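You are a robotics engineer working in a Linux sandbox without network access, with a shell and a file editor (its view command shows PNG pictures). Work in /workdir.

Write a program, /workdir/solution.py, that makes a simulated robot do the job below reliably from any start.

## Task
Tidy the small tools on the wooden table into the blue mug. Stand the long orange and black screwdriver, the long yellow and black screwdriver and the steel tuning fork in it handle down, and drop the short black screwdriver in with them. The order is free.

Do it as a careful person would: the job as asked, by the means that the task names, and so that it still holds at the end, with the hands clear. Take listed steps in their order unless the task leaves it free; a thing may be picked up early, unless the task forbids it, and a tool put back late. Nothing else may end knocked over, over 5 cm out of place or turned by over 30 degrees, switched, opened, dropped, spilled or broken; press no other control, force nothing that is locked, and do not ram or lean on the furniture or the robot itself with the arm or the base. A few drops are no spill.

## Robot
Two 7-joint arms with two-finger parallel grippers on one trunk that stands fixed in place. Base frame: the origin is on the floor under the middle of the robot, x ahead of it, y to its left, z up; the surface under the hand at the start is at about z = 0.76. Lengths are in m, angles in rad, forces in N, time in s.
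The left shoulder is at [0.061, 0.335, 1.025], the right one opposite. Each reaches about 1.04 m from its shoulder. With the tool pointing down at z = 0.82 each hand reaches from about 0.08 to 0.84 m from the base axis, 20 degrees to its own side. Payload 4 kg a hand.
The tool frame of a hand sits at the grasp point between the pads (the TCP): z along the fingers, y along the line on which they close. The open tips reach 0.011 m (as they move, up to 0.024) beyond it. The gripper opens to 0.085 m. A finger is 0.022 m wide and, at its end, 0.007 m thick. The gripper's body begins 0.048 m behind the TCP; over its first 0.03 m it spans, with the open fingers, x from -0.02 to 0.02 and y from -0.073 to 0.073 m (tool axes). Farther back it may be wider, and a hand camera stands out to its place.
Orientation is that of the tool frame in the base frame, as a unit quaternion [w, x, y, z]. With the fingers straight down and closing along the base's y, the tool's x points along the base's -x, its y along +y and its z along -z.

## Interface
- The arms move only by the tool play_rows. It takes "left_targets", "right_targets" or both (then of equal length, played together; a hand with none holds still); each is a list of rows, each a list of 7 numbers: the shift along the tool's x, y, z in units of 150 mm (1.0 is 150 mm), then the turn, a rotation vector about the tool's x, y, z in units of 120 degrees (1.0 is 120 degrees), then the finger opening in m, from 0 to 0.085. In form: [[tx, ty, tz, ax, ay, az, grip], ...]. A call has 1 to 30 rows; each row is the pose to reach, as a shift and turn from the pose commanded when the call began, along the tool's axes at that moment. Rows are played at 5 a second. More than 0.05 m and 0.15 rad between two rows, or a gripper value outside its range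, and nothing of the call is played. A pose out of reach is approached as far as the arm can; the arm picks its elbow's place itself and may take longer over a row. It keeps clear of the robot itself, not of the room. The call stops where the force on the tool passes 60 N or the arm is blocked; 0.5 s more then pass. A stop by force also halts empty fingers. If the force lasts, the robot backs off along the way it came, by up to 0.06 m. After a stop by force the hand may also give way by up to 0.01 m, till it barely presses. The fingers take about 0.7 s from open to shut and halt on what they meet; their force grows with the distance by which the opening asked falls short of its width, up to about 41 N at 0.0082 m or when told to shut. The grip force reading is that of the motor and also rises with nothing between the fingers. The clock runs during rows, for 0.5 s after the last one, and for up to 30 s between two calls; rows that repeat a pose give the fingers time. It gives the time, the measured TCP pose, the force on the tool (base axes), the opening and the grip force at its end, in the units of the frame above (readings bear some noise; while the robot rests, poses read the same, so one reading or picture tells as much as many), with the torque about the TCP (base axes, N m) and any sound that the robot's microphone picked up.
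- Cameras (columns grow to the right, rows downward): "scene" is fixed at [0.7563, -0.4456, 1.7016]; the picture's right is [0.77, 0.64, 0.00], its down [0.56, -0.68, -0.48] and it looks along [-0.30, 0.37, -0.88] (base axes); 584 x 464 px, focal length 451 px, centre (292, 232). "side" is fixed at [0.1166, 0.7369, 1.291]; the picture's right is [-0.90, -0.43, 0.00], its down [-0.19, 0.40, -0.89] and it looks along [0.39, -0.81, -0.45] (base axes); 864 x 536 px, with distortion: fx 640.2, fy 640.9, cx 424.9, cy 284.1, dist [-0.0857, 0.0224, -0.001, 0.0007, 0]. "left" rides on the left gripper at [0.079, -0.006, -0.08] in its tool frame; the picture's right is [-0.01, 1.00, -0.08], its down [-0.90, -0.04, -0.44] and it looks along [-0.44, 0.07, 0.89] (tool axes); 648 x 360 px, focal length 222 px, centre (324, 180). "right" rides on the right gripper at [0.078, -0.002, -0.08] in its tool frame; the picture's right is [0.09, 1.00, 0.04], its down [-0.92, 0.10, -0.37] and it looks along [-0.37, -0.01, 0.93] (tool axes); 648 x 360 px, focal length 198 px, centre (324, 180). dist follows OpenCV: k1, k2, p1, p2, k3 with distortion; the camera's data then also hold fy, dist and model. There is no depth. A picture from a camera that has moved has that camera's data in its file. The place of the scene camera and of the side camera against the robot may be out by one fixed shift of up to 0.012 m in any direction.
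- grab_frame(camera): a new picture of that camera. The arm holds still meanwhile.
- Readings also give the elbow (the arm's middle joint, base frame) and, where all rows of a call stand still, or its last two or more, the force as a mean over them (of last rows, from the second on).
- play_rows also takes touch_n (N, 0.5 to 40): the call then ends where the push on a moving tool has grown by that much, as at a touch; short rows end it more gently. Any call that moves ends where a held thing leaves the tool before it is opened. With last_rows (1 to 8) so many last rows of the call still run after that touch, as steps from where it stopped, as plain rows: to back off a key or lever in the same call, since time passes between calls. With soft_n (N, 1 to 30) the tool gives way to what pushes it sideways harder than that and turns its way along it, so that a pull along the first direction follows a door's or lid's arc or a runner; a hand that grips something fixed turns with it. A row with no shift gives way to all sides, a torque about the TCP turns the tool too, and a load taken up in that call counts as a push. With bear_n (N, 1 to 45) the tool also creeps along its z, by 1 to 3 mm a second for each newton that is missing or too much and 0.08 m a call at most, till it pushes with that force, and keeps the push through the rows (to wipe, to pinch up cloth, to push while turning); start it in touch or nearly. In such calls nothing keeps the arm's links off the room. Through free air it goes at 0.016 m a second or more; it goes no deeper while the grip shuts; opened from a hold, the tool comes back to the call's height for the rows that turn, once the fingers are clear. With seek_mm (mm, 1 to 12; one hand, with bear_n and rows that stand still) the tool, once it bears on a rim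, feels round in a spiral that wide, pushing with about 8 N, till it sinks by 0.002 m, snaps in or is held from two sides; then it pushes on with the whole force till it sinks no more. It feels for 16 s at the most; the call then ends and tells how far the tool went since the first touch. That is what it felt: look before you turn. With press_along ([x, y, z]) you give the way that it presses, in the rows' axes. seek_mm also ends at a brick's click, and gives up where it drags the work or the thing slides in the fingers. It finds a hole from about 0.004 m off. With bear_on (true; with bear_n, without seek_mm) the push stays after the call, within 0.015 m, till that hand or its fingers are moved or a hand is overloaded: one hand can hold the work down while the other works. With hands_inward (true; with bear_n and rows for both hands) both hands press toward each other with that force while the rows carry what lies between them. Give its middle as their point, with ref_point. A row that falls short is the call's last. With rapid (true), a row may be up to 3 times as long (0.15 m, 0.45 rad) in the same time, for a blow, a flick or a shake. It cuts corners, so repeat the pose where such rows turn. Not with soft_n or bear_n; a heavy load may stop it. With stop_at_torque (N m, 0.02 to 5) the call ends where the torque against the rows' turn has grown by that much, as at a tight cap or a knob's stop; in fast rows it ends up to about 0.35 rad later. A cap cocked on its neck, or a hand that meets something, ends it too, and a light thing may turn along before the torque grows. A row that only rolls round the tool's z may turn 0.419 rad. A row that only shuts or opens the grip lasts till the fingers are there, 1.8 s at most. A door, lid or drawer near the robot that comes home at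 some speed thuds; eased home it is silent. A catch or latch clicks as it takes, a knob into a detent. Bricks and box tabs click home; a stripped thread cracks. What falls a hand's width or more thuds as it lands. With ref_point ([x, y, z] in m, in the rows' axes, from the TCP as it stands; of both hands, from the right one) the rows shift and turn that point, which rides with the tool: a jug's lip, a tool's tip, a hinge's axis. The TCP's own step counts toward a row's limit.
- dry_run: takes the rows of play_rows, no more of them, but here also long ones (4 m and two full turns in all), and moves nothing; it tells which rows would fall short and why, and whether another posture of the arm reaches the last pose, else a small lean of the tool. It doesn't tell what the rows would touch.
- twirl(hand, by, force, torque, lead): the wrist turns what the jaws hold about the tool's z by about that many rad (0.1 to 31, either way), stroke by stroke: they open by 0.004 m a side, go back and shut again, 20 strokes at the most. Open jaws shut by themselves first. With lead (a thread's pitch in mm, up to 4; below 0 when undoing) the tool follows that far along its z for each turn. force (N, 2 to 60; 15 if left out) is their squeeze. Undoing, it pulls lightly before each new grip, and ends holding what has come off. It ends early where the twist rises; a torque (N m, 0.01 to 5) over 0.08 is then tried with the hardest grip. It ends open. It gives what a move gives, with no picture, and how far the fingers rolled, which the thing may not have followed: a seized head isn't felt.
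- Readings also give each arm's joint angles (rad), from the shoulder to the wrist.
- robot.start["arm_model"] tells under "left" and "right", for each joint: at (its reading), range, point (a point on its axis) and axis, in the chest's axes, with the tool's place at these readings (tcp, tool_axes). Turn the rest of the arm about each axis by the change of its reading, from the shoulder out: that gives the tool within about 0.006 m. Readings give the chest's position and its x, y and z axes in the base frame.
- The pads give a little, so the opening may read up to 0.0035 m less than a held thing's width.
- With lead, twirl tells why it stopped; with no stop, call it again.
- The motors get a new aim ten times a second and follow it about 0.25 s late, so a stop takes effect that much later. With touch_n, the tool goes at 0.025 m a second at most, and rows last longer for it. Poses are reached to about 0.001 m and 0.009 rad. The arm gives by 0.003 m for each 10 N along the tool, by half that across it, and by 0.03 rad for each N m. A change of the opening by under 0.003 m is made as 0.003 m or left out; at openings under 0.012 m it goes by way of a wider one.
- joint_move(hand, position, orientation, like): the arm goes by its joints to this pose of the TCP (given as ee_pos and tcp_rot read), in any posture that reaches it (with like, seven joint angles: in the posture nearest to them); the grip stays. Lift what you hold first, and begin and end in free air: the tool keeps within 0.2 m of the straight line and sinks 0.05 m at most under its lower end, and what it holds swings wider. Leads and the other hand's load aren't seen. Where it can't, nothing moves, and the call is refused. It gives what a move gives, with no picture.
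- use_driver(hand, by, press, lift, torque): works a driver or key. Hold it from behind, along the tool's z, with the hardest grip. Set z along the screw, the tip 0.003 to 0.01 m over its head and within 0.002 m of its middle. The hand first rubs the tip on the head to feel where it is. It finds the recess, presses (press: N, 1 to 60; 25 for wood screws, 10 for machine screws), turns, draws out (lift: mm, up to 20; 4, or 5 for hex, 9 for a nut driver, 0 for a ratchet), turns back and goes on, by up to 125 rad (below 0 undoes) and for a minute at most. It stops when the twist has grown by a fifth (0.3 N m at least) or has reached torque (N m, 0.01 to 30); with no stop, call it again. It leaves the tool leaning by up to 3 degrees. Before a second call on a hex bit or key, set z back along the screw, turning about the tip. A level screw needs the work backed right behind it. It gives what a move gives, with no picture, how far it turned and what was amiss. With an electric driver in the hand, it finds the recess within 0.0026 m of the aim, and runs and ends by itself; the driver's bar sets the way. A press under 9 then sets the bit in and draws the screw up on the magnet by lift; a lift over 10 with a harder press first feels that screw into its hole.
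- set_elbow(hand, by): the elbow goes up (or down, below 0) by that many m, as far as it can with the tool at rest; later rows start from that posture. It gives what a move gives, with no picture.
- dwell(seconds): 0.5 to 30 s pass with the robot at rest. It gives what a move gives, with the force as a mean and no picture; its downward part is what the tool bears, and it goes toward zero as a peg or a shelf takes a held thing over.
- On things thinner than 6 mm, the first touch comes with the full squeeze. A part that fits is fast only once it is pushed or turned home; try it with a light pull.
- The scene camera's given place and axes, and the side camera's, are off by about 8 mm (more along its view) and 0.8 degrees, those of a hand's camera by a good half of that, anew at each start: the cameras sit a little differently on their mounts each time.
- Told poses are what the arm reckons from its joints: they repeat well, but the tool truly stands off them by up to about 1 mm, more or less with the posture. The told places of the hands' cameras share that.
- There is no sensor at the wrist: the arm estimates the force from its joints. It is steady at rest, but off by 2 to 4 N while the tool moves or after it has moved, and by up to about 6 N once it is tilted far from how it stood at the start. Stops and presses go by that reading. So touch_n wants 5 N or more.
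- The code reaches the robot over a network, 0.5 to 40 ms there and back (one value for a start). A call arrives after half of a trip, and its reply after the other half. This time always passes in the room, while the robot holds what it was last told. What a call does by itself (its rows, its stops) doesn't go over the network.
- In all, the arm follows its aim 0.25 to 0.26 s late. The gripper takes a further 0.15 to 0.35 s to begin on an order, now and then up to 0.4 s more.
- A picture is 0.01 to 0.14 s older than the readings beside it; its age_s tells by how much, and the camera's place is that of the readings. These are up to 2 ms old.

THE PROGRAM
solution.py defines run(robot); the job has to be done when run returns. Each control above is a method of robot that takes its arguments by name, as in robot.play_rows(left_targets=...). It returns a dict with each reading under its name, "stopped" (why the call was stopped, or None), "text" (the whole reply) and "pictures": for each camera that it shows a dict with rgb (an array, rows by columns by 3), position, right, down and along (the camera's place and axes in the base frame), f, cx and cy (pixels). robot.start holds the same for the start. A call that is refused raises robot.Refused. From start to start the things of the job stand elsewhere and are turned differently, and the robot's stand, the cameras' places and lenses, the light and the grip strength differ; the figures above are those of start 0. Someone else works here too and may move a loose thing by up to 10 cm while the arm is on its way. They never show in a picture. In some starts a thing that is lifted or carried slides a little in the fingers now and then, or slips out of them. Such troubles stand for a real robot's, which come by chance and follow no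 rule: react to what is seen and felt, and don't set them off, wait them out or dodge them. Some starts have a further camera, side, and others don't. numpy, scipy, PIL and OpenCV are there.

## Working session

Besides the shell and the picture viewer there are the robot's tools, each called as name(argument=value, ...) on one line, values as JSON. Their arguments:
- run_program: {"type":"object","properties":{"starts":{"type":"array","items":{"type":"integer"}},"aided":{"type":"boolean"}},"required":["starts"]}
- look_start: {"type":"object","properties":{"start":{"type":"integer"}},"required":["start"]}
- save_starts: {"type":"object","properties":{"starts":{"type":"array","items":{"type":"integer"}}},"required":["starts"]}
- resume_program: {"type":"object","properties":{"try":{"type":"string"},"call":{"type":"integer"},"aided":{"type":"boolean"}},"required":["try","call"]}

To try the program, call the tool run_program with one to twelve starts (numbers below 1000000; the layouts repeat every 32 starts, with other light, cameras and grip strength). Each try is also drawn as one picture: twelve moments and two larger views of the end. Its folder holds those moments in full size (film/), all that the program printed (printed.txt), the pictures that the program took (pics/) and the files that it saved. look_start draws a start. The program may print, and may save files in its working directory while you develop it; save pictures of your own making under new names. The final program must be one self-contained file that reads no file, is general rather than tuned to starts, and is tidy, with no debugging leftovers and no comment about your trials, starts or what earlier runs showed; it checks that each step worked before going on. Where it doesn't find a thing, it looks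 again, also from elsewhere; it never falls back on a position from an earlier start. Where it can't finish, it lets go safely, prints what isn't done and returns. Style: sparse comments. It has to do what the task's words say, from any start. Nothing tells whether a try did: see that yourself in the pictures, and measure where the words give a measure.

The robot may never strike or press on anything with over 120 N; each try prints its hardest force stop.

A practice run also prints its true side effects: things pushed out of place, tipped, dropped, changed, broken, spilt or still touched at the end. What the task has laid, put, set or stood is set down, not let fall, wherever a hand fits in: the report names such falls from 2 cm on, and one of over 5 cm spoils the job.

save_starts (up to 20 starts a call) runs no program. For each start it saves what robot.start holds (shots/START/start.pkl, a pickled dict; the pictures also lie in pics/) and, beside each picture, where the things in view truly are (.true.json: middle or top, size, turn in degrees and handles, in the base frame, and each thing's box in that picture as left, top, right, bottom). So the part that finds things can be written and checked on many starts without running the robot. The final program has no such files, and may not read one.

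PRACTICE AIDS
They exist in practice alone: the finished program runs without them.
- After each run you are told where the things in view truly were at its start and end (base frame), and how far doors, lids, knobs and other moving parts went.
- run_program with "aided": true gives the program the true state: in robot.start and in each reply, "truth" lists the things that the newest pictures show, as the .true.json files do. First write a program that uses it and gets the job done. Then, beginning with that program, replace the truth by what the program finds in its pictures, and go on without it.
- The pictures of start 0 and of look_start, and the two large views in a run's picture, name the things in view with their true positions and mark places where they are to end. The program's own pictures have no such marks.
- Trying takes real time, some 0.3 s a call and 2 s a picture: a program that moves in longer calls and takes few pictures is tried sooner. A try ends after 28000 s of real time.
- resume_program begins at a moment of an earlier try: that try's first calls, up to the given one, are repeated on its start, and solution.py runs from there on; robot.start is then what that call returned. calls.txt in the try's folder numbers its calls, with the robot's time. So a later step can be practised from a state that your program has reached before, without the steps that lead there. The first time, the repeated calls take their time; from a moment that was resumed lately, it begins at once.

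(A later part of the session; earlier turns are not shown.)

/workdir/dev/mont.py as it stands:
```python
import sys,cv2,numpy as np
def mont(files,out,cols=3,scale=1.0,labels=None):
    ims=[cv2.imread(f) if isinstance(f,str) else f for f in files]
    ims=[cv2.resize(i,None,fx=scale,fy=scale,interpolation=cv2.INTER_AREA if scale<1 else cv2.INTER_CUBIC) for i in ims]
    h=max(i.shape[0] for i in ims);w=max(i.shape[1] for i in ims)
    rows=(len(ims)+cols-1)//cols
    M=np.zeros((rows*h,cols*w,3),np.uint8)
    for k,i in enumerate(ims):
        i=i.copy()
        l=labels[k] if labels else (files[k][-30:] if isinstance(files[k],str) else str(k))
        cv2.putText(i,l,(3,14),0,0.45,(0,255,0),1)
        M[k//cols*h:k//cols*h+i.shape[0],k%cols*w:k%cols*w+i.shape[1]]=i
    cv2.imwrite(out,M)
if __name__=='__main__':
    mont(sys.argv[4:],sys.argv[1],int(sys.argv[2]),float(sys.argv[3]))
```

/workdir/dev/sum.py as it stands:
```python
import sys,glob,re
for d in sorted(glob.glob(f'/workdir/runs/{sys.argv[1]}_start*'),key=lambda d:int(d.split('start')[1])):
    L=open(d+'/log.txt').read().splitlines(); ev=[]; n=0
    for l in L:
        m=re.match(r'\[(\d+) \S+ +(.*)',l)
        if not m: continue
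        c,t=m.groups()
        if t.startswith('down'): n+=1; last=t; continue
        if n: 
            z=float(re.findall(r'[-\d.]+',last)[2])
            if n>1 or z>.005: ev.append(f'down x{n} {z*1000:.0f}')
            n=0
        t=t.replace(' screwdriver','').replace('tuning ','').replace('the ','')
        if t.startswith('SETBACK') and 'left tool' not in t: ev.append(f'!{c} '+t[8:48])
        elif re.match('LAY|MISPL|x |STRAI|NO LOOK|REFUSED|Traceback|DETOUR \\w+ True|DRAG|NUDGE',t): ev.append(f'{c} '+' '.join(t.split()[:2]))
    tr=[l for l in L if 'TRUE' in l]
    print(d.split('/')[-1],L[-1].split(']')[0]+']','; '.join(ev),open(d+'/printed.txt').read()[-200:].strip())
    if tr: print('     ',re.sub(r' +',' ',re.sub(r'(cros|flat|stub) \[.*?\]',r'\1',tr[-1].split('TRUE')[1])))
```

```bash
cd /workdir && python3 dev/sum.py 054
```

```text
054_start407 [224 423s] 121 LAY yellow; !128 yellow had to be laid down again 
       mug [0. 0. 0.] 0 | cros [ -1 21 109] 93 | flat [ 12 -17 114] 82 | tuni [26 1 68] 80 | stub [-25 -1 59] 79
054_start408 [233 422s] 77 REFUSED joint_move; down x2 2; 167 NO LOOKOUT; !174 tool has turned in fingers; 174 LAY short; !180 short had to be laid down again; 217 NUDGE 0.07160940331291177 
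       mug [-2. 3. 0.] 0 | cros [ 0 19 108] 93 | flat [ 13 -15 114] 83 | tuni [26 0 67] 82 | stub [-24 -3 57] 78
054_start409 [215 374s] 76 LAY orange; !83 orange had to be laid down again 
       mug [2. 0. 0.] 0 | cros [ 0 20 108] 93 | flat [ 13 -16 114] 83 | tuni [26 1 67] 80 | stub [-25 -6 56] 78
054_start410 [228 445s] 124 LAY yellow; !130 yellow had to be laid down again; down x4 1; 213 NUDGE 0.016526881946680623 
       mug [0. 0. 0.] 0 | cros [ 4 16 108] 92 | flat [ 11 -18 114] 83 | tuni [27 0 68] 82 | stub [-25 0 56] 78
054_start411 [18 52s] !18 no clear way for arm; !18 no clear way for arm; !18 no clear way for arm; !18 no clear way for arm; !18 no clear way for arm; !18 no clear way for arm; !18 no clear way for arm; !18 no clear way for arm; !18 no clear way for arm; !18 no clear way for arm; !18 no clear way for arm; !18 no clear way for arm; !18 no clear way for arm; !18 no clear way for arm; !18 no clear way for arm; !18 no clear way for arm; !18 no clear way for arm; !18 no clear way for arm; !18 no clear way for arm; !18 no clear way for arm; !18 no clear way for arm; !18 no clear way for arm; !18 no clear way for arm; !18 no clear way for arm; !18 no clear way for arm; !18 no clear way for arm; !18 no clear way for arm; !18 no clear way for arm; !18 no clear way for arm; !18 no clear way for arm; !18 no clear way for arm; !18 no clear way for arm; !18 no clear way for arm; !18 no clear way for arm; !18 no clear way for arm; !18 no clear way for arm; !18 no clear way for arm; !18 no clear way for arm; !18 no clear way for arm; !18 no clear way for arm; !18 no clear way for arm; !18 no clear way for arm; !18 no clear way for arm; !18 no clear way for arm; !18 no clear way for arm; !18 no clear way for arm; !18 no clear way for arm; !18 no clear way for arm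; !18 no clear way for arm; !18 no clear way for arm; !18 no clear way for arm; !18 no clear way for arm; !18 no clear way for arm; !18 no clear way for arm; !18 no clear way for arm; !18 no clear way for arm; !18 no clear way for arm; !18 no clear way for arm; !18 no clear way for arm; !18 no clear way for arm; !18 no clear way for arm; !18 no clear way for arm; !18 no clear way for arm; !18 no clear way for arm; !18 no clear way for arm; !18 no clear way for arm; !18 no clear way for arm; !18 no clear way for arm; !18 no clear way for arm; !18 no clear way for arm; !18 no clear way for arm; !18 no clear way for arm; !18 no clear way for arm; !18 no clear way for arm; !18 no clear way for arm; !18 no clear way for arm; !18 no clear way for arm; !18 no clear way for arm; !18 no clear way for arm; !18 no clear way for arm; !18 no clear way for arm; !18 no clear way for arm; !18 no clear way for arm; !18 no clear way for arm; !18 no clear way for arm; !18 no clear way for arm; !18 no clear way for arm; !18 no clear way for arm; !18 no clear way for arm; !18 no clear way for arm; !18 no clear way for arm; !18 no clear way for arm; !18 no clear way for arm; !18 no clear way for arm; !18 no clear way for arm; !18 no clear way for arm; !18 no clear way for arm; !18 no clear way for arm; !18 no clear way for arm; !18 no clear way for arm; !18 no clear way for arm; !18 no clear way for arm; !18 no clear way for arm; !18 no clear way for arm; !18 no clear way for arm; !18 no clear way for arm; !18 no clear way for arm; !18 no clear way for arm; !18 no clear way for arm; !18 no clear way for arm; !18 no clear way for arm; !18 no clear way for arm; !18 no clear way for arm; !18 no clear way for arm; !18 no clear way for arm; !18 no clear way for arm; !18 no clear way for arm; !18 no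 clear way for arm; !18 no clear way for arm; !18 no clear way for arm; !18 no clear way for arm; !18 no clear way for arm; !18 no clear way for arm; !18 no clear way for arm; !18 no clear way for arm; !18 no clear way for arm; !18 no clear way for arm; !18 no clear way for arm; !18 no clear way for arm; !18 no clear way for arm; !18 no clear way for arm; !18 no clear way for arm; !18 no clear way for arm; !18 no clear way for arm; !18 no clear way for arm; !18 no clear way for arm; !18 no clear way for arm; !18 no clear way for arm; !18 no clear way for arm; !18 no clear way for arm; !18 no clear way for arm; !18 no clear way for arm; !18 no clear way for arm; !18 no clear way for arm; !18 no clear way for arm; !18 no clear way for arm; !18 no clear way for arm; !18 no clear way for arm; !18 no clear way for arm; !18 no clear way for arm; !18 no clear way for arm; !18 no clear way for arm; !18 no clear way for arm; !18 no clear way for arm; !18 no clear way for arm; !18 no clear way for arm; !18 no clear way for arm; !18 no clear way for arm; !18 no clear way for arm; !18 no clear way for arm mug (no clear way for the arm).
Not done: the yellow screwdriver is not down in the mug (no clear way for the arm).
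Not done: the short screwdriver is not down in the mug (no clear way for the arm).
054_start412 [203 375s] !28 fork is not where it was 
       mug [-0. 3. 0.] 0 | cros [ 3 18 109] 93 | flat [ 12 -17 114] 83 | tuni [27 0 68] 81 | stub [-24 -2 55] 78
054_start413 [214 407s] 118 LAY yellow; !124 yellow had to be laid down again 
       mug [-2. 1. 0.] 0 | cros [ 4 17 108] 93 | flat [ 14 -18 114] 81 | tuni [27 -3 67] 81 | stub [-23 5 54] 79
054_start414 [263 439s] 74 LAY orange; !80 orange had to be laid down again; 135 LAY yellow; !141 yellow had to be laid down again; !160 yellow slipped out of fingers; !176 yellow slipped out of fingers; down x2 6 
       mug [ 0. -1. 0.] 0 | cros [ 1 18 108] 93 | flat [ 23 -18 111] 108 | tuni [27 -2 67] 80 | stub [-24 0 57] 79
054_start415 [220 395s] !30 fork is not where it was; !86 orange slipped out of fingers; 105 REFUSED joint_move; down x3 -0 
       mug [0. 4. 0.] 0 | cros [ 1 16 108] 93 | flat [ 13 -18 114] 81 | tuni [27 2 68] 81 | stub [-25 -1 55] 78
054_start456 [201 370s] !27 fork is not where it was 
       mug [-1. 1. 0.] 0 | cros [ 1 18 108] 93 | flat [ 16 -16 113] 78 | tuni [27 1 68] 81 | stub [-26 0 63] 78
054_start457 [260 458s] 33 LAY fork; !39 fork had to be laid down again; down x2 8; !149 yellow slipped out of fingers; 175 REFUSED joint_move; down x4 2; 244 NUDGE 0.008499947123643553 
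       mug [0. 0. 0.] 0 | cros [ 2 18 108] 93 | flat [ 15 -17 113] 80 | tuni [27 1 67] 80 | stub [-23 -2 61] 79
054_start458 [224 429s] !113 yellow is not where it was; 129 LAY yellow; !135 yellow had to be laid down again 
       mug [-1. 0. 0.] 0 | cros [ 2 17 108] 93 | flat [ 13 -18 113] 79 | tuni [26 0 67] 80 | stub [-24 1 64] 77
```

```bash
cd /workdir && ls && wc -l src/*.py && uniq runs/054_start411/log.txt | head -60
```

```text
dev
pics
runs
shots
solution.py
src
start0
   99 src/00_head.py
  122 src/10_arm.py
  181 src/20_view.py
  201 src/30_shapes.py
  190 src/40_room.py
  258 src/50_body.py
  268 src/60_plan.py
  232 src/65_scout.py
  381 src/70_job.py
 1932 total
[16 15s]   candidates orange screwdriver [(0.69, 2.7, 0.33, True, 0.0)]
[16 15s]   candidates yellow screwdriver [(0.76, 2.3, 0.19, True, -0.0)]
[16 15s]   candidates short screwdriver [(0.87, 2.3, 0.42, True, 0.0), (0.44, 2.2, 0.22, True, 0.0), (0.45, 2.2, 0.19, True, 0.01), (0.33, 0.9, 0.15, True, 0.01)]
[16 15s]   candidates tuning fork [(0.72, 2.8, 0.58, True, -0.0), (0.48, 2.7, 0.32, True, 0.0), (0.72, 2.8, 0.29, True, -0.0), (0.43, 1.2, 0.22, False, 0.0)]
[16 15s] ways [58.4001  5.8589  6.8581  6.7446  5.8992  6.2159  5.3882  5.3639  5.2475 16.9502 12.1769  8.0193  6.6404]
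[16 15s] survey: table 0.7532 way 30.0 mug [ 0.585  -0.0372  0.7532]
[16 15s] PICK tuning fork left 2.0 [-1.  0.  0.]
[16 15s]   DETOUR right False
[18 52s]   DETOUR right False
[18 52s] SETBACK no clear way for the arm
[18 52s] PICK tuning fork left 2.0 [-1.  0.  0.]
[18 52s]   DETOUR right False
[18 52s] SETBACK no clear way for the arm
[18 52s] PICK tuning fork left 2.0 [-1.  0.  0.]
[18 52s]   DETOUR right False
[18 52s] SETBACK no clear way for the arm
[18 52s] PICK tuning fork left 2.42 [-0.9848  0.     -0.1736]
[18 52s]   DETOUR right False
[18 52s] SETBACK no clear way for the arm
[18 52s] PICK tuning fork left 2.0 [-1.  0.  0.]
[18 52s]   DETOUR right False
[18 52s] SETBACK no clear way for the arm
[18 52s] PICK tuning fork left 2.42 [-0.9848  0.     -0.1736]
[18 52s]   DETOUR right False
[18 52s] SETBACK no clear way for the arm
[18 52s] PICK tuning fork left 2.0 [-1.  0.  0.]
[18 52s]   DETOUR right False
[18 52s] SETBACK no clear way for the arm
[18 52s] PICK tuning fork left 2.42 [-0.9848  0.     -0.1736]
[18 52s]   DETOUR right False
[18 52s] SETBACK no clear way for the arm
[18 52s] PICK tuning fork left 2.0 [-1.  0.  0.]
[18 52s]   DETOUR right False
[18 52s] SETBACK no clear way for the arm
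[18 52s] PICK tuning fork left 2.42 [-0.9848  0.     -0.1736]
[18 52s]   DETOUR right False
[18 52s] SETBACK no clear way for the arm
[18 52s] PICK tuning fork left 2.0 [-1.  0.  0.]
[18 52s]   DETOUR right False
[18 52s] SETBACK no clear way for the arm
[18 52s] PICK tuning fork left 2.42 [-0.9848  0.     -0.1736]
[18 52s]   DETOUR right False
[18 52s] SETBACK no clear way for the arm
[18 52s] PICK tuning fork left 2.0 [-1.  0.  0.]
[18 52s]   DETOUR right False
[18 52s] SETBACK no clear way for the arm
[18 52s] PICK tuning fork left 2.42 [-0.9848  0.     -0.1736]
[18 52s]   DETOUR right False
[18 52s] SETBACK no clear way for the arm
[18 52s] PICK tuning fork left 2.0 [-1.  0.  0.]
[18 52s]   DETOUR right False
[18 52s] SETBACK no clear way for the arm
[18 52s] PICK tuning fork left 2.42 [-0.9848  0.     -0.1736]
[18 52s]   DETOUR right False
[18 52s] SETBACK no clear way for the arm
[18 52s] PICK tuning fork left 2.0 [-1.  0.  0.]
[18 52s]   DETOUR right False
[18 52s] SETBACK no clear way for the arm
[18 52s] PICK tuning fork left 2.42 [-0.9848  0.     -0.1736]
[18 52s]   DETOUR right False
```

```bash
cd /workdir && cat src/50_body.py && cat dev/load.py
```

```text
# ---------------------------------------------------------------- moving


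class Body:
    """The robot's readings and plain moves."""

    def __init__(self, robot):
        self.robot, self.state = robot, robot.start
        chest = Pose(np.array(self.state["chest position"]), rot(rotvec(np.array(self.state["chest axes"]).T)))
        self.arms = {hand: Arm(self.state["arm_model"][hand], chest) for hand in HANDS}
        self.gap = dict.fromkeys(HANDS, OPEN)
        self.offsets, self.woods = {}, {}

    def pose(self, hand):
        axes = Rotation.from_quat(np.roll(self.state[hand + "_tcp_rot"], -1)).as_matrix()
        return Pose(np.array(self.state[hand + "_ee_pos"], float), axes)

    def joints(self, hand):
        return np.array(self.state[hand + "_joint angles"], float)

    def width(self, hand):
        return float(np.clip(self.state[hand + "_width"], 0, OPEN))

    def balls(self, hand):
        shape = hand_balls(self.width(hand))
        centres, radii = self.arms[hand].balls(self.joints(hand)[None], shape)
        return np.c_[np.vstack([self.pose(hand)(shape[:, :3]), centres[0, -ARM_BALLS:]]), radii]

    def view(self, camera, picture=None):
        picture = picture or self.robot.grab_frame(camera=camera)["pictures"][camera]
        view = View(camera, picture, np.vstack([self.balls(hand) for hand in HANDS]), self.offsets.get(camera, STILL))
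        if self.woods:
            view.sort_colours(self.woods[camera])
        return view

    def tune_cameras(self, views):
        """Learns from the pictures how each camera sits and how it shows the wood."""
        self.offsets = calibrate(views)
        for camera in self.offsets:
            self.woods[camera] = np.median(np.vstack([v.wood_samples() for v in views if v.camera == camera]), 0)
        for view in views:
            view.correct(self.offsets[view.camera])
            view.sort_colours(self.woods[view.camera])

    def play(self, paths, **options):
        """Takes each hand through its poses; gives the reason if the robot stopped short."""
        for first in range(0, min(map(len, paths.values())), 30):
            rows = {}
            for hand, path in paths.items():
                steps = (self.pose(hand).inverse() @ pose for pose in path[first:first + 30])
                rows[hand + "_targets"] = [np.r_[p / 0.15, rotvec(R) / rad(120), self.gap[hand]].tolist()
                                           for p, R in steps]
            self.state = self.robot.play_rows(**rows, **options)
            if self.state["stopped"]:
                return self.state["stopped"]
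        return None

    def move(self, hand, *poses, step=0.02):
        legs = zip((self.pose(hand), *poses), poses)
        stopped = self.play({hand: [pose for a, b in legs for pose in a.steps_to(b, step, min(0.1, 5 * step))]})
        if stopped or norm(self.pose(hand).p - poses[-1].p) > 0.008:
            raise Setback(stopped or "the arm fell short")

    def feel(self, hand, pose, force=5, step=0.004):
        """Moves gently toward the pose; tells whether something was met on the way."""
        return bool(self.play({hand: self.pose(hand).steps_to(pose, step, 0.03)}, touch_n=force))

    def grip(self, hand, gap):
        self.gap[hand] = float(np.clip(gap, 0, OPEN))
        self.play({hand: [self.pose(hand)] * 2})

    def joint_move(self, hand, q):
        p, R = self.arms[hand].pose(q)
        try:
            self.state = self.robot.joint_move(hand=hand, position=p.tolist(), like=q.tolist(),
                                               orientation=np.roll(Rotation.from_matrix(R).as_quat(), 1).tolist())
        except self.robot.Refused:
            start = self.joints(hand)
            way = np.linspace(start, q, 2 + int(abs(q - start).sum() / 0.1))[1:]
            self.move(hand, *map(self.arms[hand].pose, way), step=0.04)
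        if self.state["stopped"]:
            raise Setback(self.state["stopped"])


LEVERS = np.array([0.8, 0.8, 0.55, 0.55, 0.3, 0.35, 0.15])
BRUSH = np.array([0, 0, 0, 0.003])
PACE = np.array([1, 1, 1, 1, 0.6, 0.6, 0.35])


def effort(a, b):
    return norm((a - b) * PACE, axis=-1)


class Space:
    """Where everything is, and which ways the arms can take among it."""

    def __init__(self, body, table, mug, handle):
        self.body, self.table, self.mug, self.handle = body, table, mug, handle
        self.lying, self.standing, self.held, self.clutter = {}, {}, {}, None
        self.trunk = np.array([(-0.05, 0, z, 0.04) for z in np.arange(0.75, 1.8, 0.05)]
                              + [(*arm.shoulder[:2], z, 0.06) for arm in body.arms.values() for z in (0.8, 0.87, 0.94)])

    def things(self, skip=None):
        tools = [shape.placed(pose) for shape, pose in {**self.lying, **self.standing}.items() if shape is not skip]
        return np.vstack([handle_balls(self.mug, self.handle), *tools])

    def screen(self, shape):
        """What may hide the shape from a camera."""
        held = [tool.placed(self.body.pose(hand) @ hold)
                for hand, (tool, hold) in self.held.items() if tool is not shape]
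        return screen(None if shape is MUG else self.mug, np.vstack([self.things(shape), *held]))

    def gaps(self, points, skip=None):
        """The distance from each point to the nearest thing other than the table top and the robot."""
        flat, off = points @ self.table.axes, points - self.mug
        out, over = norm(off[..., :2], axis=-1) - MUG_RADIUS, off[..., 2] - MUG_HEIGHT
        return np.min([self.table.high[0] - flat[..., 0], flat[..., 1] - self.table.low[1] + 0.35,
                       np.where((out > 0) & (over > 0), np.hypot(out, over), np.maximum(out, over)),
                       ball_gaps(points, self.things(skip)), self.clutter.gaps(points)], 0)

    def hand_room(self, poses, shape, skip=None):
        """The least room round the hand alone at these poses; its pads may touch the table."""
        centres = np.array([pose(shape[:, :3]) for pose in poses])
        above = centres[:, PAD_BALLS:, 2] - self.table.z - shape[PAD_BALLS:, 3]
        return min(above.min(), (self.gaps(centres, skip) - shape[:, 3]).min())

    def room(self, hand, q, shape, others, skip=None):
        """The least room round the whole arm in each posture; others: the balls of the other arm."""
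        centres, radii = self.body.arms[hand].balls(q, shape)
        gaps = np.minimum(self.gaps(centres, skip), centres[..., 2] - self.table.z + 0.03 * (radii < 0.009))
        gaps = np.minimum(gaps, ball_gaps(centres, others) - 0.02) - radii
        gaps[:, -ARM_BALLS:] -= 0.02
        trunk = ball_gaps(centres[:, :-4], self.trunk) - radii[:-4] - 0.02
        own = norm(centres[:, :-ARM_BALLS, None] - centres[:, None, -6:], axis=3) - radii[:-ARM_BALLS, None] - 0.08
        return np.min([gaps.min(1), trunk.min(1), own.min((1, 2)), 0.3 + centres[..., 0].min(1)], 0)

    def chains(self, hand, poses, shape, others, skip=None):
        """Postures from which the hand can go straight through the poses: first and last postures, and a cost."""
        arm, nothing = self.body.arms[hand], (np.empty((0, 7)), np.empty((0, 7)), np.empty(0))
        path = [poses[0]] + [pose for a, b in zip(poses, poses[1:]) for pose in a.steps_to(b, 0.02, 0.1)]
        if not all(map(arm.within_reach, poses)) or self.hand_room(path, shape, skip) < 0:
            return nothing
        first = q = arm.postures(path[0])
        cost = np.zeros(len(q))
        for pose in path[:-1:2] + path[-1:]:
            if not len(q):
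                return nothing
            q, fine = arm.follow(q, pose)
            room = self.room(hand, q, shape, others, skip)
            cost = np.maximum(cost, arm.strain(q) + 2 * ramp(room, 0.015, 0) ** 2)
            first, q, cost = (a[fine & (room >= 0)] for a in (first, q, cost))
        return first, q, cost

    def load(self, hand):
        return [shape.placed(hold) for shape, hold in [self.held[hand]]] if hand in self.held else []

    def can_slide(self, hand, pose, gap=None, skip=None):
        """Whether the hand and its load can go straight to a pose nearby."""
        body, q = self.body, self.body.joints(hand)[None]
        shape = np.vstack([hand_balls(body.width(hand) if gap is None else gap), *self.load(hand)]) - BRUSH
        for step in body.pose(hand).steps_to(pose, 0.01, 0.05):
            q = body.arms[hand].follow(q, step)[0]
            if min(body.arms[hand].slack(q).min(), self.hand_room([step], shape, skip)) < 0:
                return False
        return body.arms[hand].within_reach(pose)

    def low_routes(self, hand, goal):
        """Routes that keep the load low, first those from which it would fall most harmlessly."""
        arm, start, (shape, hold) = self.body.arms[hand], self.body.joints(hand), self.held[hand]
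        ends = [arm.pose(q)(shape.middle(hold)) for q in (start, goal)]

        def arc(bulge, count):
            return np.linspace(*ends, count) + np.outer(np.sin(np.linspace(0, np.pi, count)), bulge)

        def risk(bulge):
            places = arc(bulge, 12)
            below = level(places) + Z * (self.table.z + 0.01)
            hazard = (ramp(self.gaps(below), 0.1, 0) + ramp(norm(below - self.mug, axis=1), 0.15, 0.05)
                      + (norm(self.table.inward(below, 0.25), axis=1) / 0.15) ** 2)
            return ((0.5 + hazard) * (places[:, 2] - self.table.z)).mean() + 0.15 * norm(bulge)

        count = 3 + int(abs((goal - start) * PACE).max() / 0.45)
        sideways = np.linspace(-0.14, 0.14, 5)
        for bulge in sorted(itertools.product(sideways, sideways, (0.01, 0.06, 0.12)), key=risk):
            q = arm.steer(np.linspace(start, goal, count), shape.middle(hold), arc(bulge, count))
            if arm.slack(q[1:]).min() > 0.1:
                yield list(q)

    def route(self, hand, goal, detours):
        """Postures that lead to the goal clear of everything; a load stays low and over the table."""
        arm, start, others = self.body.arms[hand], self.body.joints(hand), self.body.balls(OTHER[hand])
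        shape = np.vstack([hand_balls(self.body.width(hand)), *self.load(hand)])

        def room(q):
            p, R = arm.forward(q)[:2]
            spots = p[:, None] + shape[:, :3] @ R.transpose(0, 2, 1)
            least = np.minimum(self.room(hand, q, shape, others), (spots[..., 2] - shape[:, 3]).min(1) - self.table.z)
            if hand in self.held:
                load = p + R @ self.held[hand][0].middle(self.held[hand][1])
                least = np.min([least, 0.4 * self.table.inside(load), self.table.z + 0.36 - load[:, 2]], 0)
            return least, spots[:, ::6]

        at_ends, end_spots = room(np.array([start, goal]))

        def free(q):
            least, spots = room(q)
            away = norm(spots[:, None] - end_spots, axis=3).max(2)
            return least > np.minimum(0.025, (at_ends - 0.002 + 0.12 * away).min(1))

        def joined(a, b):
            q = np.linspace(a, b, 3 + int(norm((b - a) * LEVERS) / 0.012))
            return free(q[2::5]).all() and free(q).all()

        def shortened(path):
            if len(path) < 3:
                return path
            last = next((k for k in range(len(path) - 1, 1, -1) if joined(path[0], path[k])), 1)
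            return path[:1] + shortened(path[last:])

        for path in itertools.chain(self.low_routes(hand, goal) if hand in self.held else [], [[start, goal]]):
            if free(np.array(path)).all() and all(map(joined, path, path[1:])):
                if hand in self.held: note('  route', len(path), [((arm.pose(q)(self.held[hand][0].middle(self.held[hand][1])) - Z * self.table.z) * 100).round().astype(int).tolist() for q in path])  #D
                return path[1:]
        if not detours:
            return None
        note('  DETOUR', hand, hand in self.held)  #D
        trees = [[start]], [[goal]]
        for width in np.repeat([0.15, 0.3, 0.5, 0.8], 2):
            vias = start + (goal - start) * RNG.uniform(size=(60, 1)) + width * RNG.normal(size=(60, 7)) / PACE
            vias = np.clip(vias, arm.low + 0.12, arm.high - 0.12)
            vias = vias[free(vias)]
            for via in vias[np.argsort(effort(start, vias) + effort(vias, goal))][:30]:
                nearest = [min(tree, key=lambda path: effort(path[-1], via)) for tree in trees]
                links = [joined(path[-1], via) for path in nearest]
                if all(links):
                    return shortened(nearest[0] + [via] + nearest[1][::-1])[1:]
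                if any(links):
                    trees[links.index(True)].append(nearest[links.index(True)] + [via])
        return None

    def travel(self, hand, goals, costs):
        """Takes the arm to the handiest of the goal postures."""
        body = self.body
        for _ in range(3):
            order = np.argsort(costs + 0.5 * effort(body.joints(hand), goals))[:7:3]
            routes = (self.route(hand, goal, detours) for detours in (False, True) for goal in goals[order])
            path = next(filter(None, routes), None)
            if path is None:
                break
            steps = [q for a, b in zip([body.joints(hand), *path], path)
                     for q in np.linspace(a, b, 2 + int(abs((b - a) * PACE).max() / 0.55))[1:]]
            for q in steps:
                body.joint_move(hand, q)
                if effort(body.joints(hand), q) > 0.15:
                    break
            if q is steps[-1]:
                return
        raise Setback("no clear way for the arm")
import glob,pickle,sys,time
def source(upto='99'):
    return '\n\n'.join(open(f).read() for f in sorted(glob.glob('/workdir/src/*.py')) if f.split('/')[-1][:2]<=upto)
for _f in sorted(glob.glob('/workdir/src/*.py')): exec(compile(open(_f).read(),_f,'exec'),globals())
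np.set_printoptions(precision=3,suppress=True,linewidth=200)
sys.path.insert(0,'/workdir/dev')
from mont import mont
def chest_of(st): return Pose(np.array(st['chest position']),rot(rotvec(np.array(st['chest axes']).T)))
RUNS=(1,2,3,5,6,7,9,12,13,14,16,19)
def qmat(q): return Rotation.from_quat(np.roll(q,-1)).as_matrix()
def survey_views(n):
    import os
    d=f'/workdir/runs/016_start{n}'
    st=pickle.load(open(d+'/start.pkl','rb')); S=pickle.load(open(d+'/shots.pkl','rb'))
    arms={h:Arm(st['arm_model'][h],chest_of(st)) for h in HANDS}; q={h:np.array([st[h+'_joint angles']]) for h in HANDS}
    s=None
    def balls():
        b=[arms[h].balls(q[h],hand_balls(.085)) for h in HANDS]
        if s:
            for x,h in zip(b,HANDS): x[0][0][:-ARM_BALLS]=Pose(*s['pose'][h])(hand_balls(.085)[:,:3])
        return np.vstack([np.c_[x[0][0],x[1]] for x in b]),STILL
    V=[View(c,p,*balls()) for c,p in st['pictures'].items() if c!='side']
    for s in S:
        for h in HANDS:
            for P in arms[h].pose(q[h][0]).steps_to(Pose(*s['pose'][h]),.03,.1): q[h]=arms[h].follow(q[h],P)[0]
        if s['cam']!='side': V.append(View(s['cam'],s['pic'],*balls()))
    f=f'/tmp/cal{n}.pkl'
    if not os.path.exists(f): pickle.dump({k:tuple(v) for k,v in calibrate(V).items()},open(f,'wb'))
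    cal=pickle.load(open(f,'rb'))
    for v in V: v.correct(Pose(*cal[v.camera]))
    wood={c:np.median(np.vstack([v.wood_samples() for v in V if v.camera==c]),0) for c in cal}
    for v in V: v.sort_colours(wood[v.camera])
    return V,S[-1]['truth'],st
TN=dict(orange='cross screwdriver',yellow='flat screwdriver',short='stubby screwdriver',fork='tuning fork')
def true_line(T,k):
    t=T[TN[k]]; a=heading(rad(t['yaw'])); return np.array(t['centre'])-a*t['size'][0]/2,a
def true_mug(T):
    t=T['mug']; c=np.array(t['centre'])-0.019*heading(rad(t['yaw'])); c[2]=t['foot_top_z'][0]; return c

PAL=np.array([[60,90,60],[255,0,255],[110,110,110],[0,100,255],[0,255,255],[255,60,0]],np.float32)
def showk(k): return np.clip(k@PAL,0,255).astype(np.uint8)

def draw(v,items,centre,half=60,zoom=3):
    c=v.project(centre[None])[0]; o=c-half
    im=cv2.warpAffine((255*(v.rgb[...,::-1]/255.)**.65).astype(np.uint8),np.array([[zoom,0,-o[0]*zoom],[0,zoom,-o[1]*zoom]],float),(int(2*half*zoom),)*2,flags=cv2.INTER_CUBIC)
    for sh,P,col in items:
        pts=P(sh.outline(P.inverse()(v.pose.p))[0])
        for u in (v.project(pts)-o)*zoom:
            if abs(u).max()<5000: cv2.circle(im,(int(round(u[0])),int(round(u[1]))),1,col,-1)
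    return im
np.set_printoptions(legacy='1.25')

def note(*a): print(*a)
def check(*a): pass
def report(*a): pass
def dump(*a): pass
def unpickle_all(p):
    out=[]
    try:
        with open(p,'rb') as f:
            while True: out.append(pickle.load(f))
    except (EOFError,FileNotFoundError): return out
SH={s.name:s for s in (*TOOLS,MUG)}
TRUE={'orange screwdriver': 'cross screwdriver', 'yellow screwdriver': 'flat screwdriver', 'short screwdriver': 'stubby screwdriver', 'tuning fork': 'tuning fork', 'mug': 'mug'}
class Run:
    def __init__(s,name):
        s.d='/workdir/runs/'+name
        s.raw={v[0]:v for v in unpickle_all(s.d+'/views.pkl')}; s.states=unpickle_all(s.d+'/states.pkl'); s.checks={c['n']:c for c in unpickle_all(s.d+'/checks.pkl')}
    def view(s,ident):
        _,cam,meta,png,balls=s.raw[ident]; st=s.states[0]
        v=View(cam,dict(meta,rgb=cv2.imdecode(png,1)),balls,Pose(*st['offsets'][cam])); v.sort_colours(st['woods'][cam]); v.ident=ident; return v
    def survey(s): return [s.view(i) for i in s.raw if int(i.split('_')[0])<=s.states[0]['calls']]
    def views(s,n): return [s.view(i) for i in s.checks[n]['views']]
    def job(s,k=0):
        st=s.states[k]
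        class R: start=st['start']
        j=Job.__new__(Job); b=j.body=Body(R); sc=j.scout=Scout.__new__(Scout); sc.body=b; sc.last_seen={}; sc.confirmed=set(TOOLS); j.steps,j.setbacks,j.straightened,j.jams,j.impasses=(Counter() for _ in range(5)); b.state=st['state']; b.offsets={k:Pose(*v) for k,v in st['offsets'].items()}; b.woods=st['woods']; b.gap=st['gap']
        sc.mounts={k:Pose(*v) for k,v in st['mounts'].items()}
        t=Table.__new__(Table); t.__dict__.update(st['table']); sp=j.space=Space(b,t,st['mug'],st['handle'])
        sp.lying={SH[k]:Pose(*v) for k,v in st['lying'].items()}; sp.standing={SH[k]:Pose(*v) for k,v in st['standing'].items()}; sp.held={h:(SH[k],Pose(*v)) for h,(k,v) in st['held'].items()}
        c=sp.clutter=Clutter.__new__(Clutter); c.room=ndimage.distance_transform_edt(~np.unpackbits(st['solid'],axis=2)[...,:45].astype(bool),.01); c.cells=st['corner'][None,None,None]
        sc.space=sp; sc.planner=j.planner=Planner(sp); j.way=st['way']; j.stuck=None; return j
    def show(s,ns,half=None,zoom=None,cols=6,out='/tmp/m.png'):
        ims=[]
        for n in ns:
            c=s.checks[n]; sh=SH[c['shape']]; P=Pose(*c['found'][0])
            for v in s.views(n):
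                h=half or max(20,.62*max(sh.length,.13)*v.f[0]/norm(v.pose.p-sh.middle(P)))
                im=cv2.resize(draw(v,[(sh,P,(0,255,0))],sh.middle(P),h,130/h),(260,260))
                cv2.putText(im,f"#{n} {v.ident} {c['found'][1]:.2f}",(2,12),0,.45,(0,255,255)); ims.append(im)
        grid(ims,cols,out)
def grid(ims,cols,out='/tmp/m.png'):
    cols=min(cols,len(ims)); H=max(i.shape[0] for i in ims); W=max(i.shape[1] for i in ims); o=np.zeros((H*-(-len(ims)//cols),W*cols,3),np.uint8)
    for k,i in enumerate(ims): o[k//cols*H:,k%cols*W:][:i.shape[0],:i.shape[1]]=i
    cv2.imwrite(out,o)
def swapped_survey(devrun,name):
    r=Run(devrun); V=[]
    for i,(_,cam,meta,png,balls) in r.raw.items():
        if int(i.split('_')[0])<=r.states[0]['calls']:
            d=f'/workdir/runs/{name}/pics/{i}'; m=dict(meta); m.update({k:v for k,v in json.load(open(d+'.json')).items() if k in meta}); m['rgb']=cv2.imread(d+'.png')[...,::-1]
            V.append(View(cam,m,balls,STILL))
    return r,V
import json
```

```bash
cd /workdir && cat src/70_job.py
```

```text
# ---------------------------------------------------------------- the job

ORDER = (FORK, *LONG, STUBBY)
STEPS, JAMS, IMPASSES = 40, 3, 3


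class Job:
    def __init__(self, body, troubles):
        self.body, self.troubles, self.scout = body, troubles, Scout(body)
        self.space, self.planner = self.scout.space, self.scout.planner
        self.way, self.grasps, self.reasons, self.stuck = self.planner.choose_way(), {}, {}, None
        self.steps, self.setbacks, self.jams, self.impasses, self.straightened = (Counter() for _ in range(5))
        dump('survey', self)  #D

    def holds(self, hand):
        return abs(self.body.width(hand) - self.grasps[hand].width) < 0.002 + 0.08 * self.grasps[hand].width

    def check_hold(self, hand):
        if not self.holds(hand):
            shape, hold = self.space.held.pop(hand)
            self.scout.last_seen[shape] = shape.middle(self.body.pose(hand) @ hold)
            raise Setback(f"the {shape.name} slipped out of the fingers")

    def reach(self, hand, postures, costs):
        """Takes the hand to one of the postures; an empty hand that finds no way goes by its rest."""
        try:
            self.scout.rest(OTHER[hand])
            self.space.travel(hand, postures, costs)
        except Setback:
            if hand in self.space.held:
                raise
            self.scout.rest(hand)
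            self.scout.rest(OTHER[hand])
            self.space.travel(hand, postures, costs)

    def pick(self, shape, option):
        body, space, scout, hand, grasp = self.body, self.space, self.scout, option.hand, option.grasp
        note('PICK', shape.name, hand, round(option.cost, 2), grasp.hold.inverse().z)  #D
        self.reach(hand, option.postures, option.costs)
        body.grip(hand, OPEN)
        views = scout.look(hand, "scene")
        above, near, _ = pick_path(scout.read_lying(shape, views) @ grasp.hold.inverse())
        body.gap[hand], self.grasps[hand] = grasp.gap, grasp
        body.move(hand, above)
        if body.feel(hand, near, 12, 0.005):
            body.move(hand, above, step=0.012)
            raise Setback(f"something is in the way over the {shape.name}")
        try:
            pose = scout.read_lying(shape, scout.look(hand), views)
            above, near, at = pick_path(pose @ grasp.hold.inverse())
            body.move(hand, near)
            if body.feel(hand, at.shifted(-0.004 * Z * (shape is FORK))):
                note('touch', body.pose(hand).p - at.p, body.state[hand + '_contact_force'])  #D
                body.move(hand, body.pose(hand).shifted(Z * (0.001 + fingertip(grasp.width) - fingertip(grasp.gap))))
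            scout.read_lying(shape, scout.look(hand), views)
            if norm(body.pose(hand).p - at.p) > 0.0065:
                raise Setback(f"the fingers did not get round the {shape.name}")
            if grasp.pull:
                scout.last_seen[shape] = shape.middle(space.lying.pop(shape)) - grasp.pull * unit(level(at.z))
                body.feel(hand, body.pose(hand).shifted(-grasp.pull * unit(level(at.z))), 8)
                above, near, _ = pick_path(body.pose(hand))
            else:
                self.pinch(shape, hand)
        finally:
            body.move(hand, near, step=0.012)
            inward = space.table.inward(shape.middle(above @ grasp.hold), 0.17) * (hand in space.held)
            inside = [pose.shifted(inward) for pose in (near, above) if inward.any()]
            body.move(hand, *[pose for pose in inside if space.can_slide(hand, pose)] or [above], step=0.012)

    def pinch(self, shape, hand):
        body, pose = self.body, self.space.lying.pop(shape)
        self.scout.last_seen[shape] = shape.middle(pose)
        body.grip(hand, 0)
        note('width', body.width(hand))  #D
        if not self.holds(hand):
            body.grip(hand, max(self.grasps[hand].gap, body.width(hand) + 0.008))
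            raise Setback(f"the fingers missed the {shape.name}")
        self.space.held[hand] = shape, centred(body.pose(hand).inverse() @ pose)

    def lay_down(self, hand):
        body, space = self.body, self.space
        shape, hold = space.held[hand]
        seat = self.planner.seat(shape, self.way)
        self.scout.rest(OTHER[hand])
        for hold in hold, self.grasps[hand].hold:
            grasp = self.grasps[hand]._replace(hold=squared(hold))
            for place, postures, costs in self.planner.landings(shape, hand, grasp, seat)[:1]:
                note('LAY', shape.name, shape.middle(place))  #D
                space.travel(hand, postures, costs)
                self.check_hold(hand)
                above, near, at = pick_path(place @ grasp.hold.inverse())
                body.move(hand, near)
                body.feel(hand, at, 8)
                body.grip(hand, grasp.gap)
                del space.held[hand]
                space.lying[shape] = place
                body.move(hand, near, above, step=0.012)
                return
        raise Setback(f"there is no room to lay the {shape.name} down")

    def mug_path(self, hand):
        shape, hold = self.space.held[hand]
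        return self.planner.mug_path(shape, hold, self.planner.seat(shape, self.way))

    def watch_mug(self, worker, path):
        at = self.body.pose(worker)
        load = [np.c_[at(part[:, :3]), part[:, 3]] for part in self.space.load(worker)]
        balls = np.vstack([self.body.balls(worker)[:-4], *load])
        self.scout.watch(OTHER[worker], self.space.mug + 0.14 * Z - 0.035 * self.way,
                         lambda way, rise, distance: 3 * (way @ self.way) ** 2 + 3 * (rise - 0.6) ** 2 + 8 * distance,
                         np.vstack([self.body.balls(worker)] + [balls + [*(pose.p - at.p), 0] for pose in path]))

    def measure(self, hand, contents):
        """Looks at the held tool and the mug; gives the hand's poses over the rim and at the seat."""
        self.check_hold(hand)
        views = self.scout.look()
        self.scout.read_hold(hand, views)
        self.scout.read_mug(views)
        if contents:
            self.scout.read_contents(views)
        _, over, at = self.mug_path(hand)
        if norm(rotvec(self.body.pose(hand).R.T @ over.R)) > rad(12):
            raise Setback("the tool has turned in the fingers")
        return over, at

    def lower(self, hand, at):
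        """Feels the held tool down to its seat, stepping aside where it catches; gives how far short it stays."""
        body, across = self.body, np.cross(Z, self.way)
        enough = 0.008 if self.space.standing else 0.02
        # Each step aside may drag the mug a little, so they are given up after two jams.
        asides = [-self.way, self.way, across, -across, -2 * self.way] * (sum(self.jams.values()) < 2)
        for count, aside in enumerate([0 * Z, 0 * Z, *asides]):
            goal = at.shifted(0.002 * aside)
            if aside.any():
                body.move(hand, goal.shifted(Z * (body.pose(hand).p[2] - at.p[2] + 0.005)))
            body.feel(hand, goal.shifted(-0.002 * Z), 8 if count else 5)
            note('down', body.pose(hand).p - at.p, body.state[hand + '_contact_force'], body.width(hand))  #D
            self.check_hold(hand)
            short = body.pose(hand).p[2] - at.p[2]
            if short < (enough if count else 0.005):
                break
        return short

    def put(self, hand, postures, costs):
        body, space = self.body, self.space
        shape = space.held[hand][0]
        note('PUT', shape.name); dump('put', self)  #D
        self.reach(hand, postures, costs)
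        self.watch_mug(hand, self.mug_path(hand))
        for contents in True, False:
            over, at = self.measure(hand, contents)
            if self.in_the_way(shape) or not space.can_slide(hand, over):
                raise Setback(f"there is no room for the {shape.name}")
            body.move(hand, over)
        lenient = shape is FORK or shape in LONG and self.jams[shape] == JAMS - 1
        if self.lower(hand, at) > (0.035 if lenient else 0.016):
            self.jams[shape] += 1
            self.stuck = shape
            body.move(hand, over, step=0.008)
            raise Setback(f"the {shape.name} does not go into the mug")
        if shape in LONG and STUBBY not in space.standing:
            self.ease(hand, self.planner.settled(shape, body.pose(hand) @ space.held[hand][1], self.way))
        released = body.pose(hand) @ space.held[hand][1]
        self.impasses.clear()
        self.let_go(hand)
        if shape is STUBBY and self.raised(shape, space.standing[shape]) > 0.008:
            self.nudge(hand, released)

    def nudge(self, hand, released):
        """Presses the short screwdriver lightly down with the shut fingers, and feels how deep it sits."""
        body, space, home = self.body, self.space, self.body.pose(hand)
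        at = home.shifted(released(0.016 * Z) + 0.016 * Z - home(np.array([-0.011, 0, fingertip(0) - 0.001])))
        above, down = at.shifted(0.005 * Z), at.shifted(Z * (0.002 - self.raised(STUBBY, released)))
        note('NUDGE', self.raised(STUBBY, space.standing[STUBBY]), space.hand_room([down], hand_balls(0) - BRUSH, STUBBY))  #D
        if not all(space.can_slide(hand, pose, 0, STUBBY) for pose in (above, down.shifted(0.003 * Z))):
            return
        body.grip(hand, 0)
        try:
            body.move(hand, above, step=0.008)
            body.feel(hand, down, 9, 0.0015)
            note('pressed', body.pose(hand).p - down.p, body.state[hand + '_contact_force'])  #D
            space.standing[STUBBY] = felt = released.shifted(Z * (body.pose(hand).p - at.p))
        finally:
            body.move(hand, above, home, step=0.008)
        self.inspect()
        space.standing[STUBBY] = felt

    def ease(self, hand, pose):
        """Takes the held tool gently to another pose; tells whether it caught on the way."""
        return self.body.feel(hand, (pose @ self.space.held[hand][1].inverse()).shifted(0.001 * Z), 8)

    def let_go(self, hand):
        """Leaves the held tool in the mug, and looks at how it stands."""
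        body, space = self.body, self.space
        report(self)  #D
        for more in 0.006, 0.012:
            body.grip(hand, self.grasps[hand].width + more)
        shape, hold = space.held.pop(hand)
        self.scout.confirmed.discard(shape)
        space.standing[shape] = (body.pose(hand) @ hold).shifted(-0.036 * Z * (shape is STUBBY))
        back = body.pose(hand).shifted(-0.08 * body.pose(hand).z)
        body.move(hand, back, step=0.008)
        body.gap[hand] = OPEN
        body.move(hand, back.shifted(0.03 * Z), step=0.008)
        self.inspect()

    def inspect(self):
        views = self.scout.look()
        report(self)  #D
        self.scout.read_mug(views)
        self.scout.read_contents(views)

    def astray(self):
        """Whether the fork has left its place, or jams the others, while at most one has to come out for it."""
        standing, tries = self.space.standing, self.straightened[FORK]
        if FORK not in standing or len(standing) > 2 or tries > 2:
            return False
        jamming = sum(self.jams[tool] for tool in LONG) >= len(standing) and not tries
        return jamming or apart(FORK, standing[FORK], self.planner.place(FORK, self.way)) > 0.024

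    def goal(self, shape):
        """Where a tool that is in the mug ought to stand."""
        pose = self.space.standing[shape]
        paired = shape in LONG and all(tool in self.space.standing for tool in LONG)
        return self.planner.settled(shape, pose if paired else self.planner.seat(shape, self.way), self.way)

    def in_the_way(self, shape):
        """The tool in the mug, if any, that has to be straightened for this one to go down."""
        planner, standing = self.planner, self.space.standing
        if shape in standing:
            tight = [tool for tool in LONG if tool in standing and tool is not shape]
        elif self.astray():
            return next((tool for tool in LONG if tool in standing and self.straightened[tool] < 2), FORK)
        else:
            seat = planner.seat(shape, self.way)
            room = planner.leeway(shape, seat)
            tight = [tool for tool in room if room[tool] < (-0.008 if shape is STUBBY else -0.006)]
            if room and not tight and planner.put_cost(shape, seat) >= NO_WAY:
                tight = list(room)
            if not tight and shape is self.stuck:
                tight = [tool for tool in room if tool in LONG]
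            if room: note('  leeway', shape.name, [round(1000 * r) for r in room.values()])  #D
        return min((tool for tool in tight if tool is not STUBBY and self.straightened[tool] < 2), default=None,
                   key=lambda tool: self.straightened[tool] - apart(tool, standing[tool], self.goal(tool)))

    def correction(self, shape, out):
        """The poses from and to which a tool in the mug is taken; of a fork astray only its side is known well."""
        pose = self.space.standing[shape]
        pose = leant(pose, self.space.mug, 0.005, 180) if out and shape is FORK else pose
        goal = pose.shifted(0.115 * Z) if out else self.goal(shape)
        return [Pose(at.p, frame(at.z, -self.way)) for at in (pose, goal)]

    def regrip(self, shape, out):
        """Takes hold of a tool in the mug; gives the hand, and the poses from and to which to take the tool."""
        body, space = self.body, self.space
        pose, goal = self.correction(shape, out)
        choices = rim_grasps(pose, space.mug) if out and shape is FORK else upper_grasps(shape)
        options = self.planner.regrips(shape, pose, goal, choices, self.planner.seat(shape, self.way))
        _, hand, grasp, postures, costs = self.choose(shape, options)
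        self.reach(hand, postures, costs)
        self.watch_mug(hand, [at @ grasp.hold.inverse() for at in (pose, goal)])
        self.inspect()
        pose, goal = self.correction(shape, out)
        at = pose @ grasp.hold.inverse()
        body.gap[hand], self.grasps[hand] = grasp.gap, grasp
        body.move(hand, at.shifted(-0.05 * at.z), step=0.005)
        body.feel(hand, at)
        if norm(body.pose(hand).p - at.p) < 0.004:
            body.grip(hand, 0)
        note('width', body.width(hand), body.pose(hand).p - at.p, at.z)  #D
        if shape is FORK and 0.004 < body.width(hand) < grasp.width:
            self.grasps[hand] = grasp._replace(width=body.width(hand))
        space.held[hand] = shape, body.pose(hand).inverse() @ pose
        return hand, pose, goal

    def straighten(self, shape):
        """Stands a tool in the mug better, or lifts it out if the fork is astray."""
        space, out, self.stuck = self.space, self.astray(), None
        self.straightened[shape] += 1
        note('STRAIGHTEN', shape.name, out); dump('straighten', self)  #D
        hand, pose, goal = self.regrip(shape, out)
        if self.holds(hand):
            caught = self.ease(hand, goal) and self.holds(hand)
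            if out and not caught:
                del space.standing[shape]
                space.held[hand] = shape, centred(space.held[hand][1])
                self.inspect()
                return
            if out:
                self.ease(hand, pose)
        self.let_go(hand)

    def choose(self, shape, options):
        """The best option, or after several setbacks another one."""
        if not options:
            raise Setback(f"no hand can get at the {shape.name}")
        return options[max(0, self.setbacks[shape] - 2) % len(options)]

    def advance(self, shape):
        """Takes the next step toward having the tool in the mug."""
        space, planner = self.space, self.planner
        seat, blocker = planner.seat(shape, self.way), self.in_the_way(shape)
        if space.held:
            (hand, (_, hold)), = space.held.items()
            self.check_hold(hand)
            postures, _, costs = planner.puts(shape, seat, hand, self.grasps[hand]._replace(hold=hold), BRUSH)
            if len(postures) and not blocker and self.steps[shape] % 8 and self.worth_trying(shape):
                self.put(hand, postures, costs)
            else:
                self.lay_down(hand)
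                raise Setback(f"the {shape.name} had to be laid down again")
        elif shape not in space.lying and shape not in space.standing:
            self.scout.seek(shape)
        elif blocker:
            self.straighten(blocker)
        elif shape in space.lying:
            options = planner.options(shape, space.lying[shape], [seat])[0]
            if not options and planner.put_cost(shape, seat, BRUSH) >= NO_WAY:
                self.inspect()
                self.way = planner.choose_way()
                raise Impasse(f"no hand can bring the {shape.name} into the mug")
            options = options or planner.takes(shape) or planner.takes(shape, 2 * BRUSH)
            if not options:
                self.scout.seek(shape, sides=3)
                raise Impasse(f"no hand can get at the {shape.name}")
            self.pick(shape, self.choose(shape, options))

    def raised(self, shape, pose):
        """How far a tool at the pose is off the mug's floor."""
        foot = pose(0.016 * Z)[2] + 0.016 - shape.length if shape is STUBBY else pose.p[2]
        return foot - self.space.mug[2] - MUG_FLOOR

    def done(self, shape):
        pose = self.space.standing.get(shape)
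        return pose is not None and self.raised(shape, pose) < (0.021 if shape is STUBBY else 0.039)

    def worth_trying(self, shape):
        return self.steps[shape] < STEPS and self.jams[shape] < JAMS and self.impasses[shape] < IMPASSES

    def work(self):
        while True:
            held = [shape for shape, _ in self.space.held.values()]
            left = [shape for shape in ORDER if not self.done(shape) and self.worth_trying(shape)]
            todo = [shape for shape in held or left if self.steps[shape] < STEPS + 3]
            if not todo:
                return
            self.steps[todo[0]] += 1
            try:
                self.advance(todo[0])
            except self.troubles as why:
                note('SETBACK', why); dump('setback', self)  #D
                self.setbacks[todo[0]] += 1
                self.impasses[todo[0]] += isinstance(why, Impasse)
                self.reasons[todo[0]] = why

    def withdraw(self):
        """Sets down what is still held, and takes the hands away."""
        body, space = self.body, self.space
        for hand in list(space.held):
            with suppress(*self.troubles):
                body.feel(hand, body.pose(hand).shifted(Z * (space.table.z - body.pose(hand).p[2])))
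                body.grip(hand, self.grasps[hand].gap)
                del space.held[hand]
                body.move(hand, pick_path(body.pose(hand))[0], step=0.008)
        for hand in HANDS * 2:
            with suppress(*self.troubles):
                self.scout.rest(hand)


def run(robot):
    troubles = Setback, robot.Refused
    try:
        job = Job(Body(robot), troubles)
    except troubles as why:
        print(f"Not done: no tool is in the mug ({why}).")
        return
    job.work()
    job.withdraw()
    for shape in itertools.filterfalse(job.done, ORDER):
        why = "it sits too high" if shape in job.space.standing else job.reasons.get(shape, "its turn never came")
        print(f"Not done: the {shape.name} is not down in the mug ({why}).")
```

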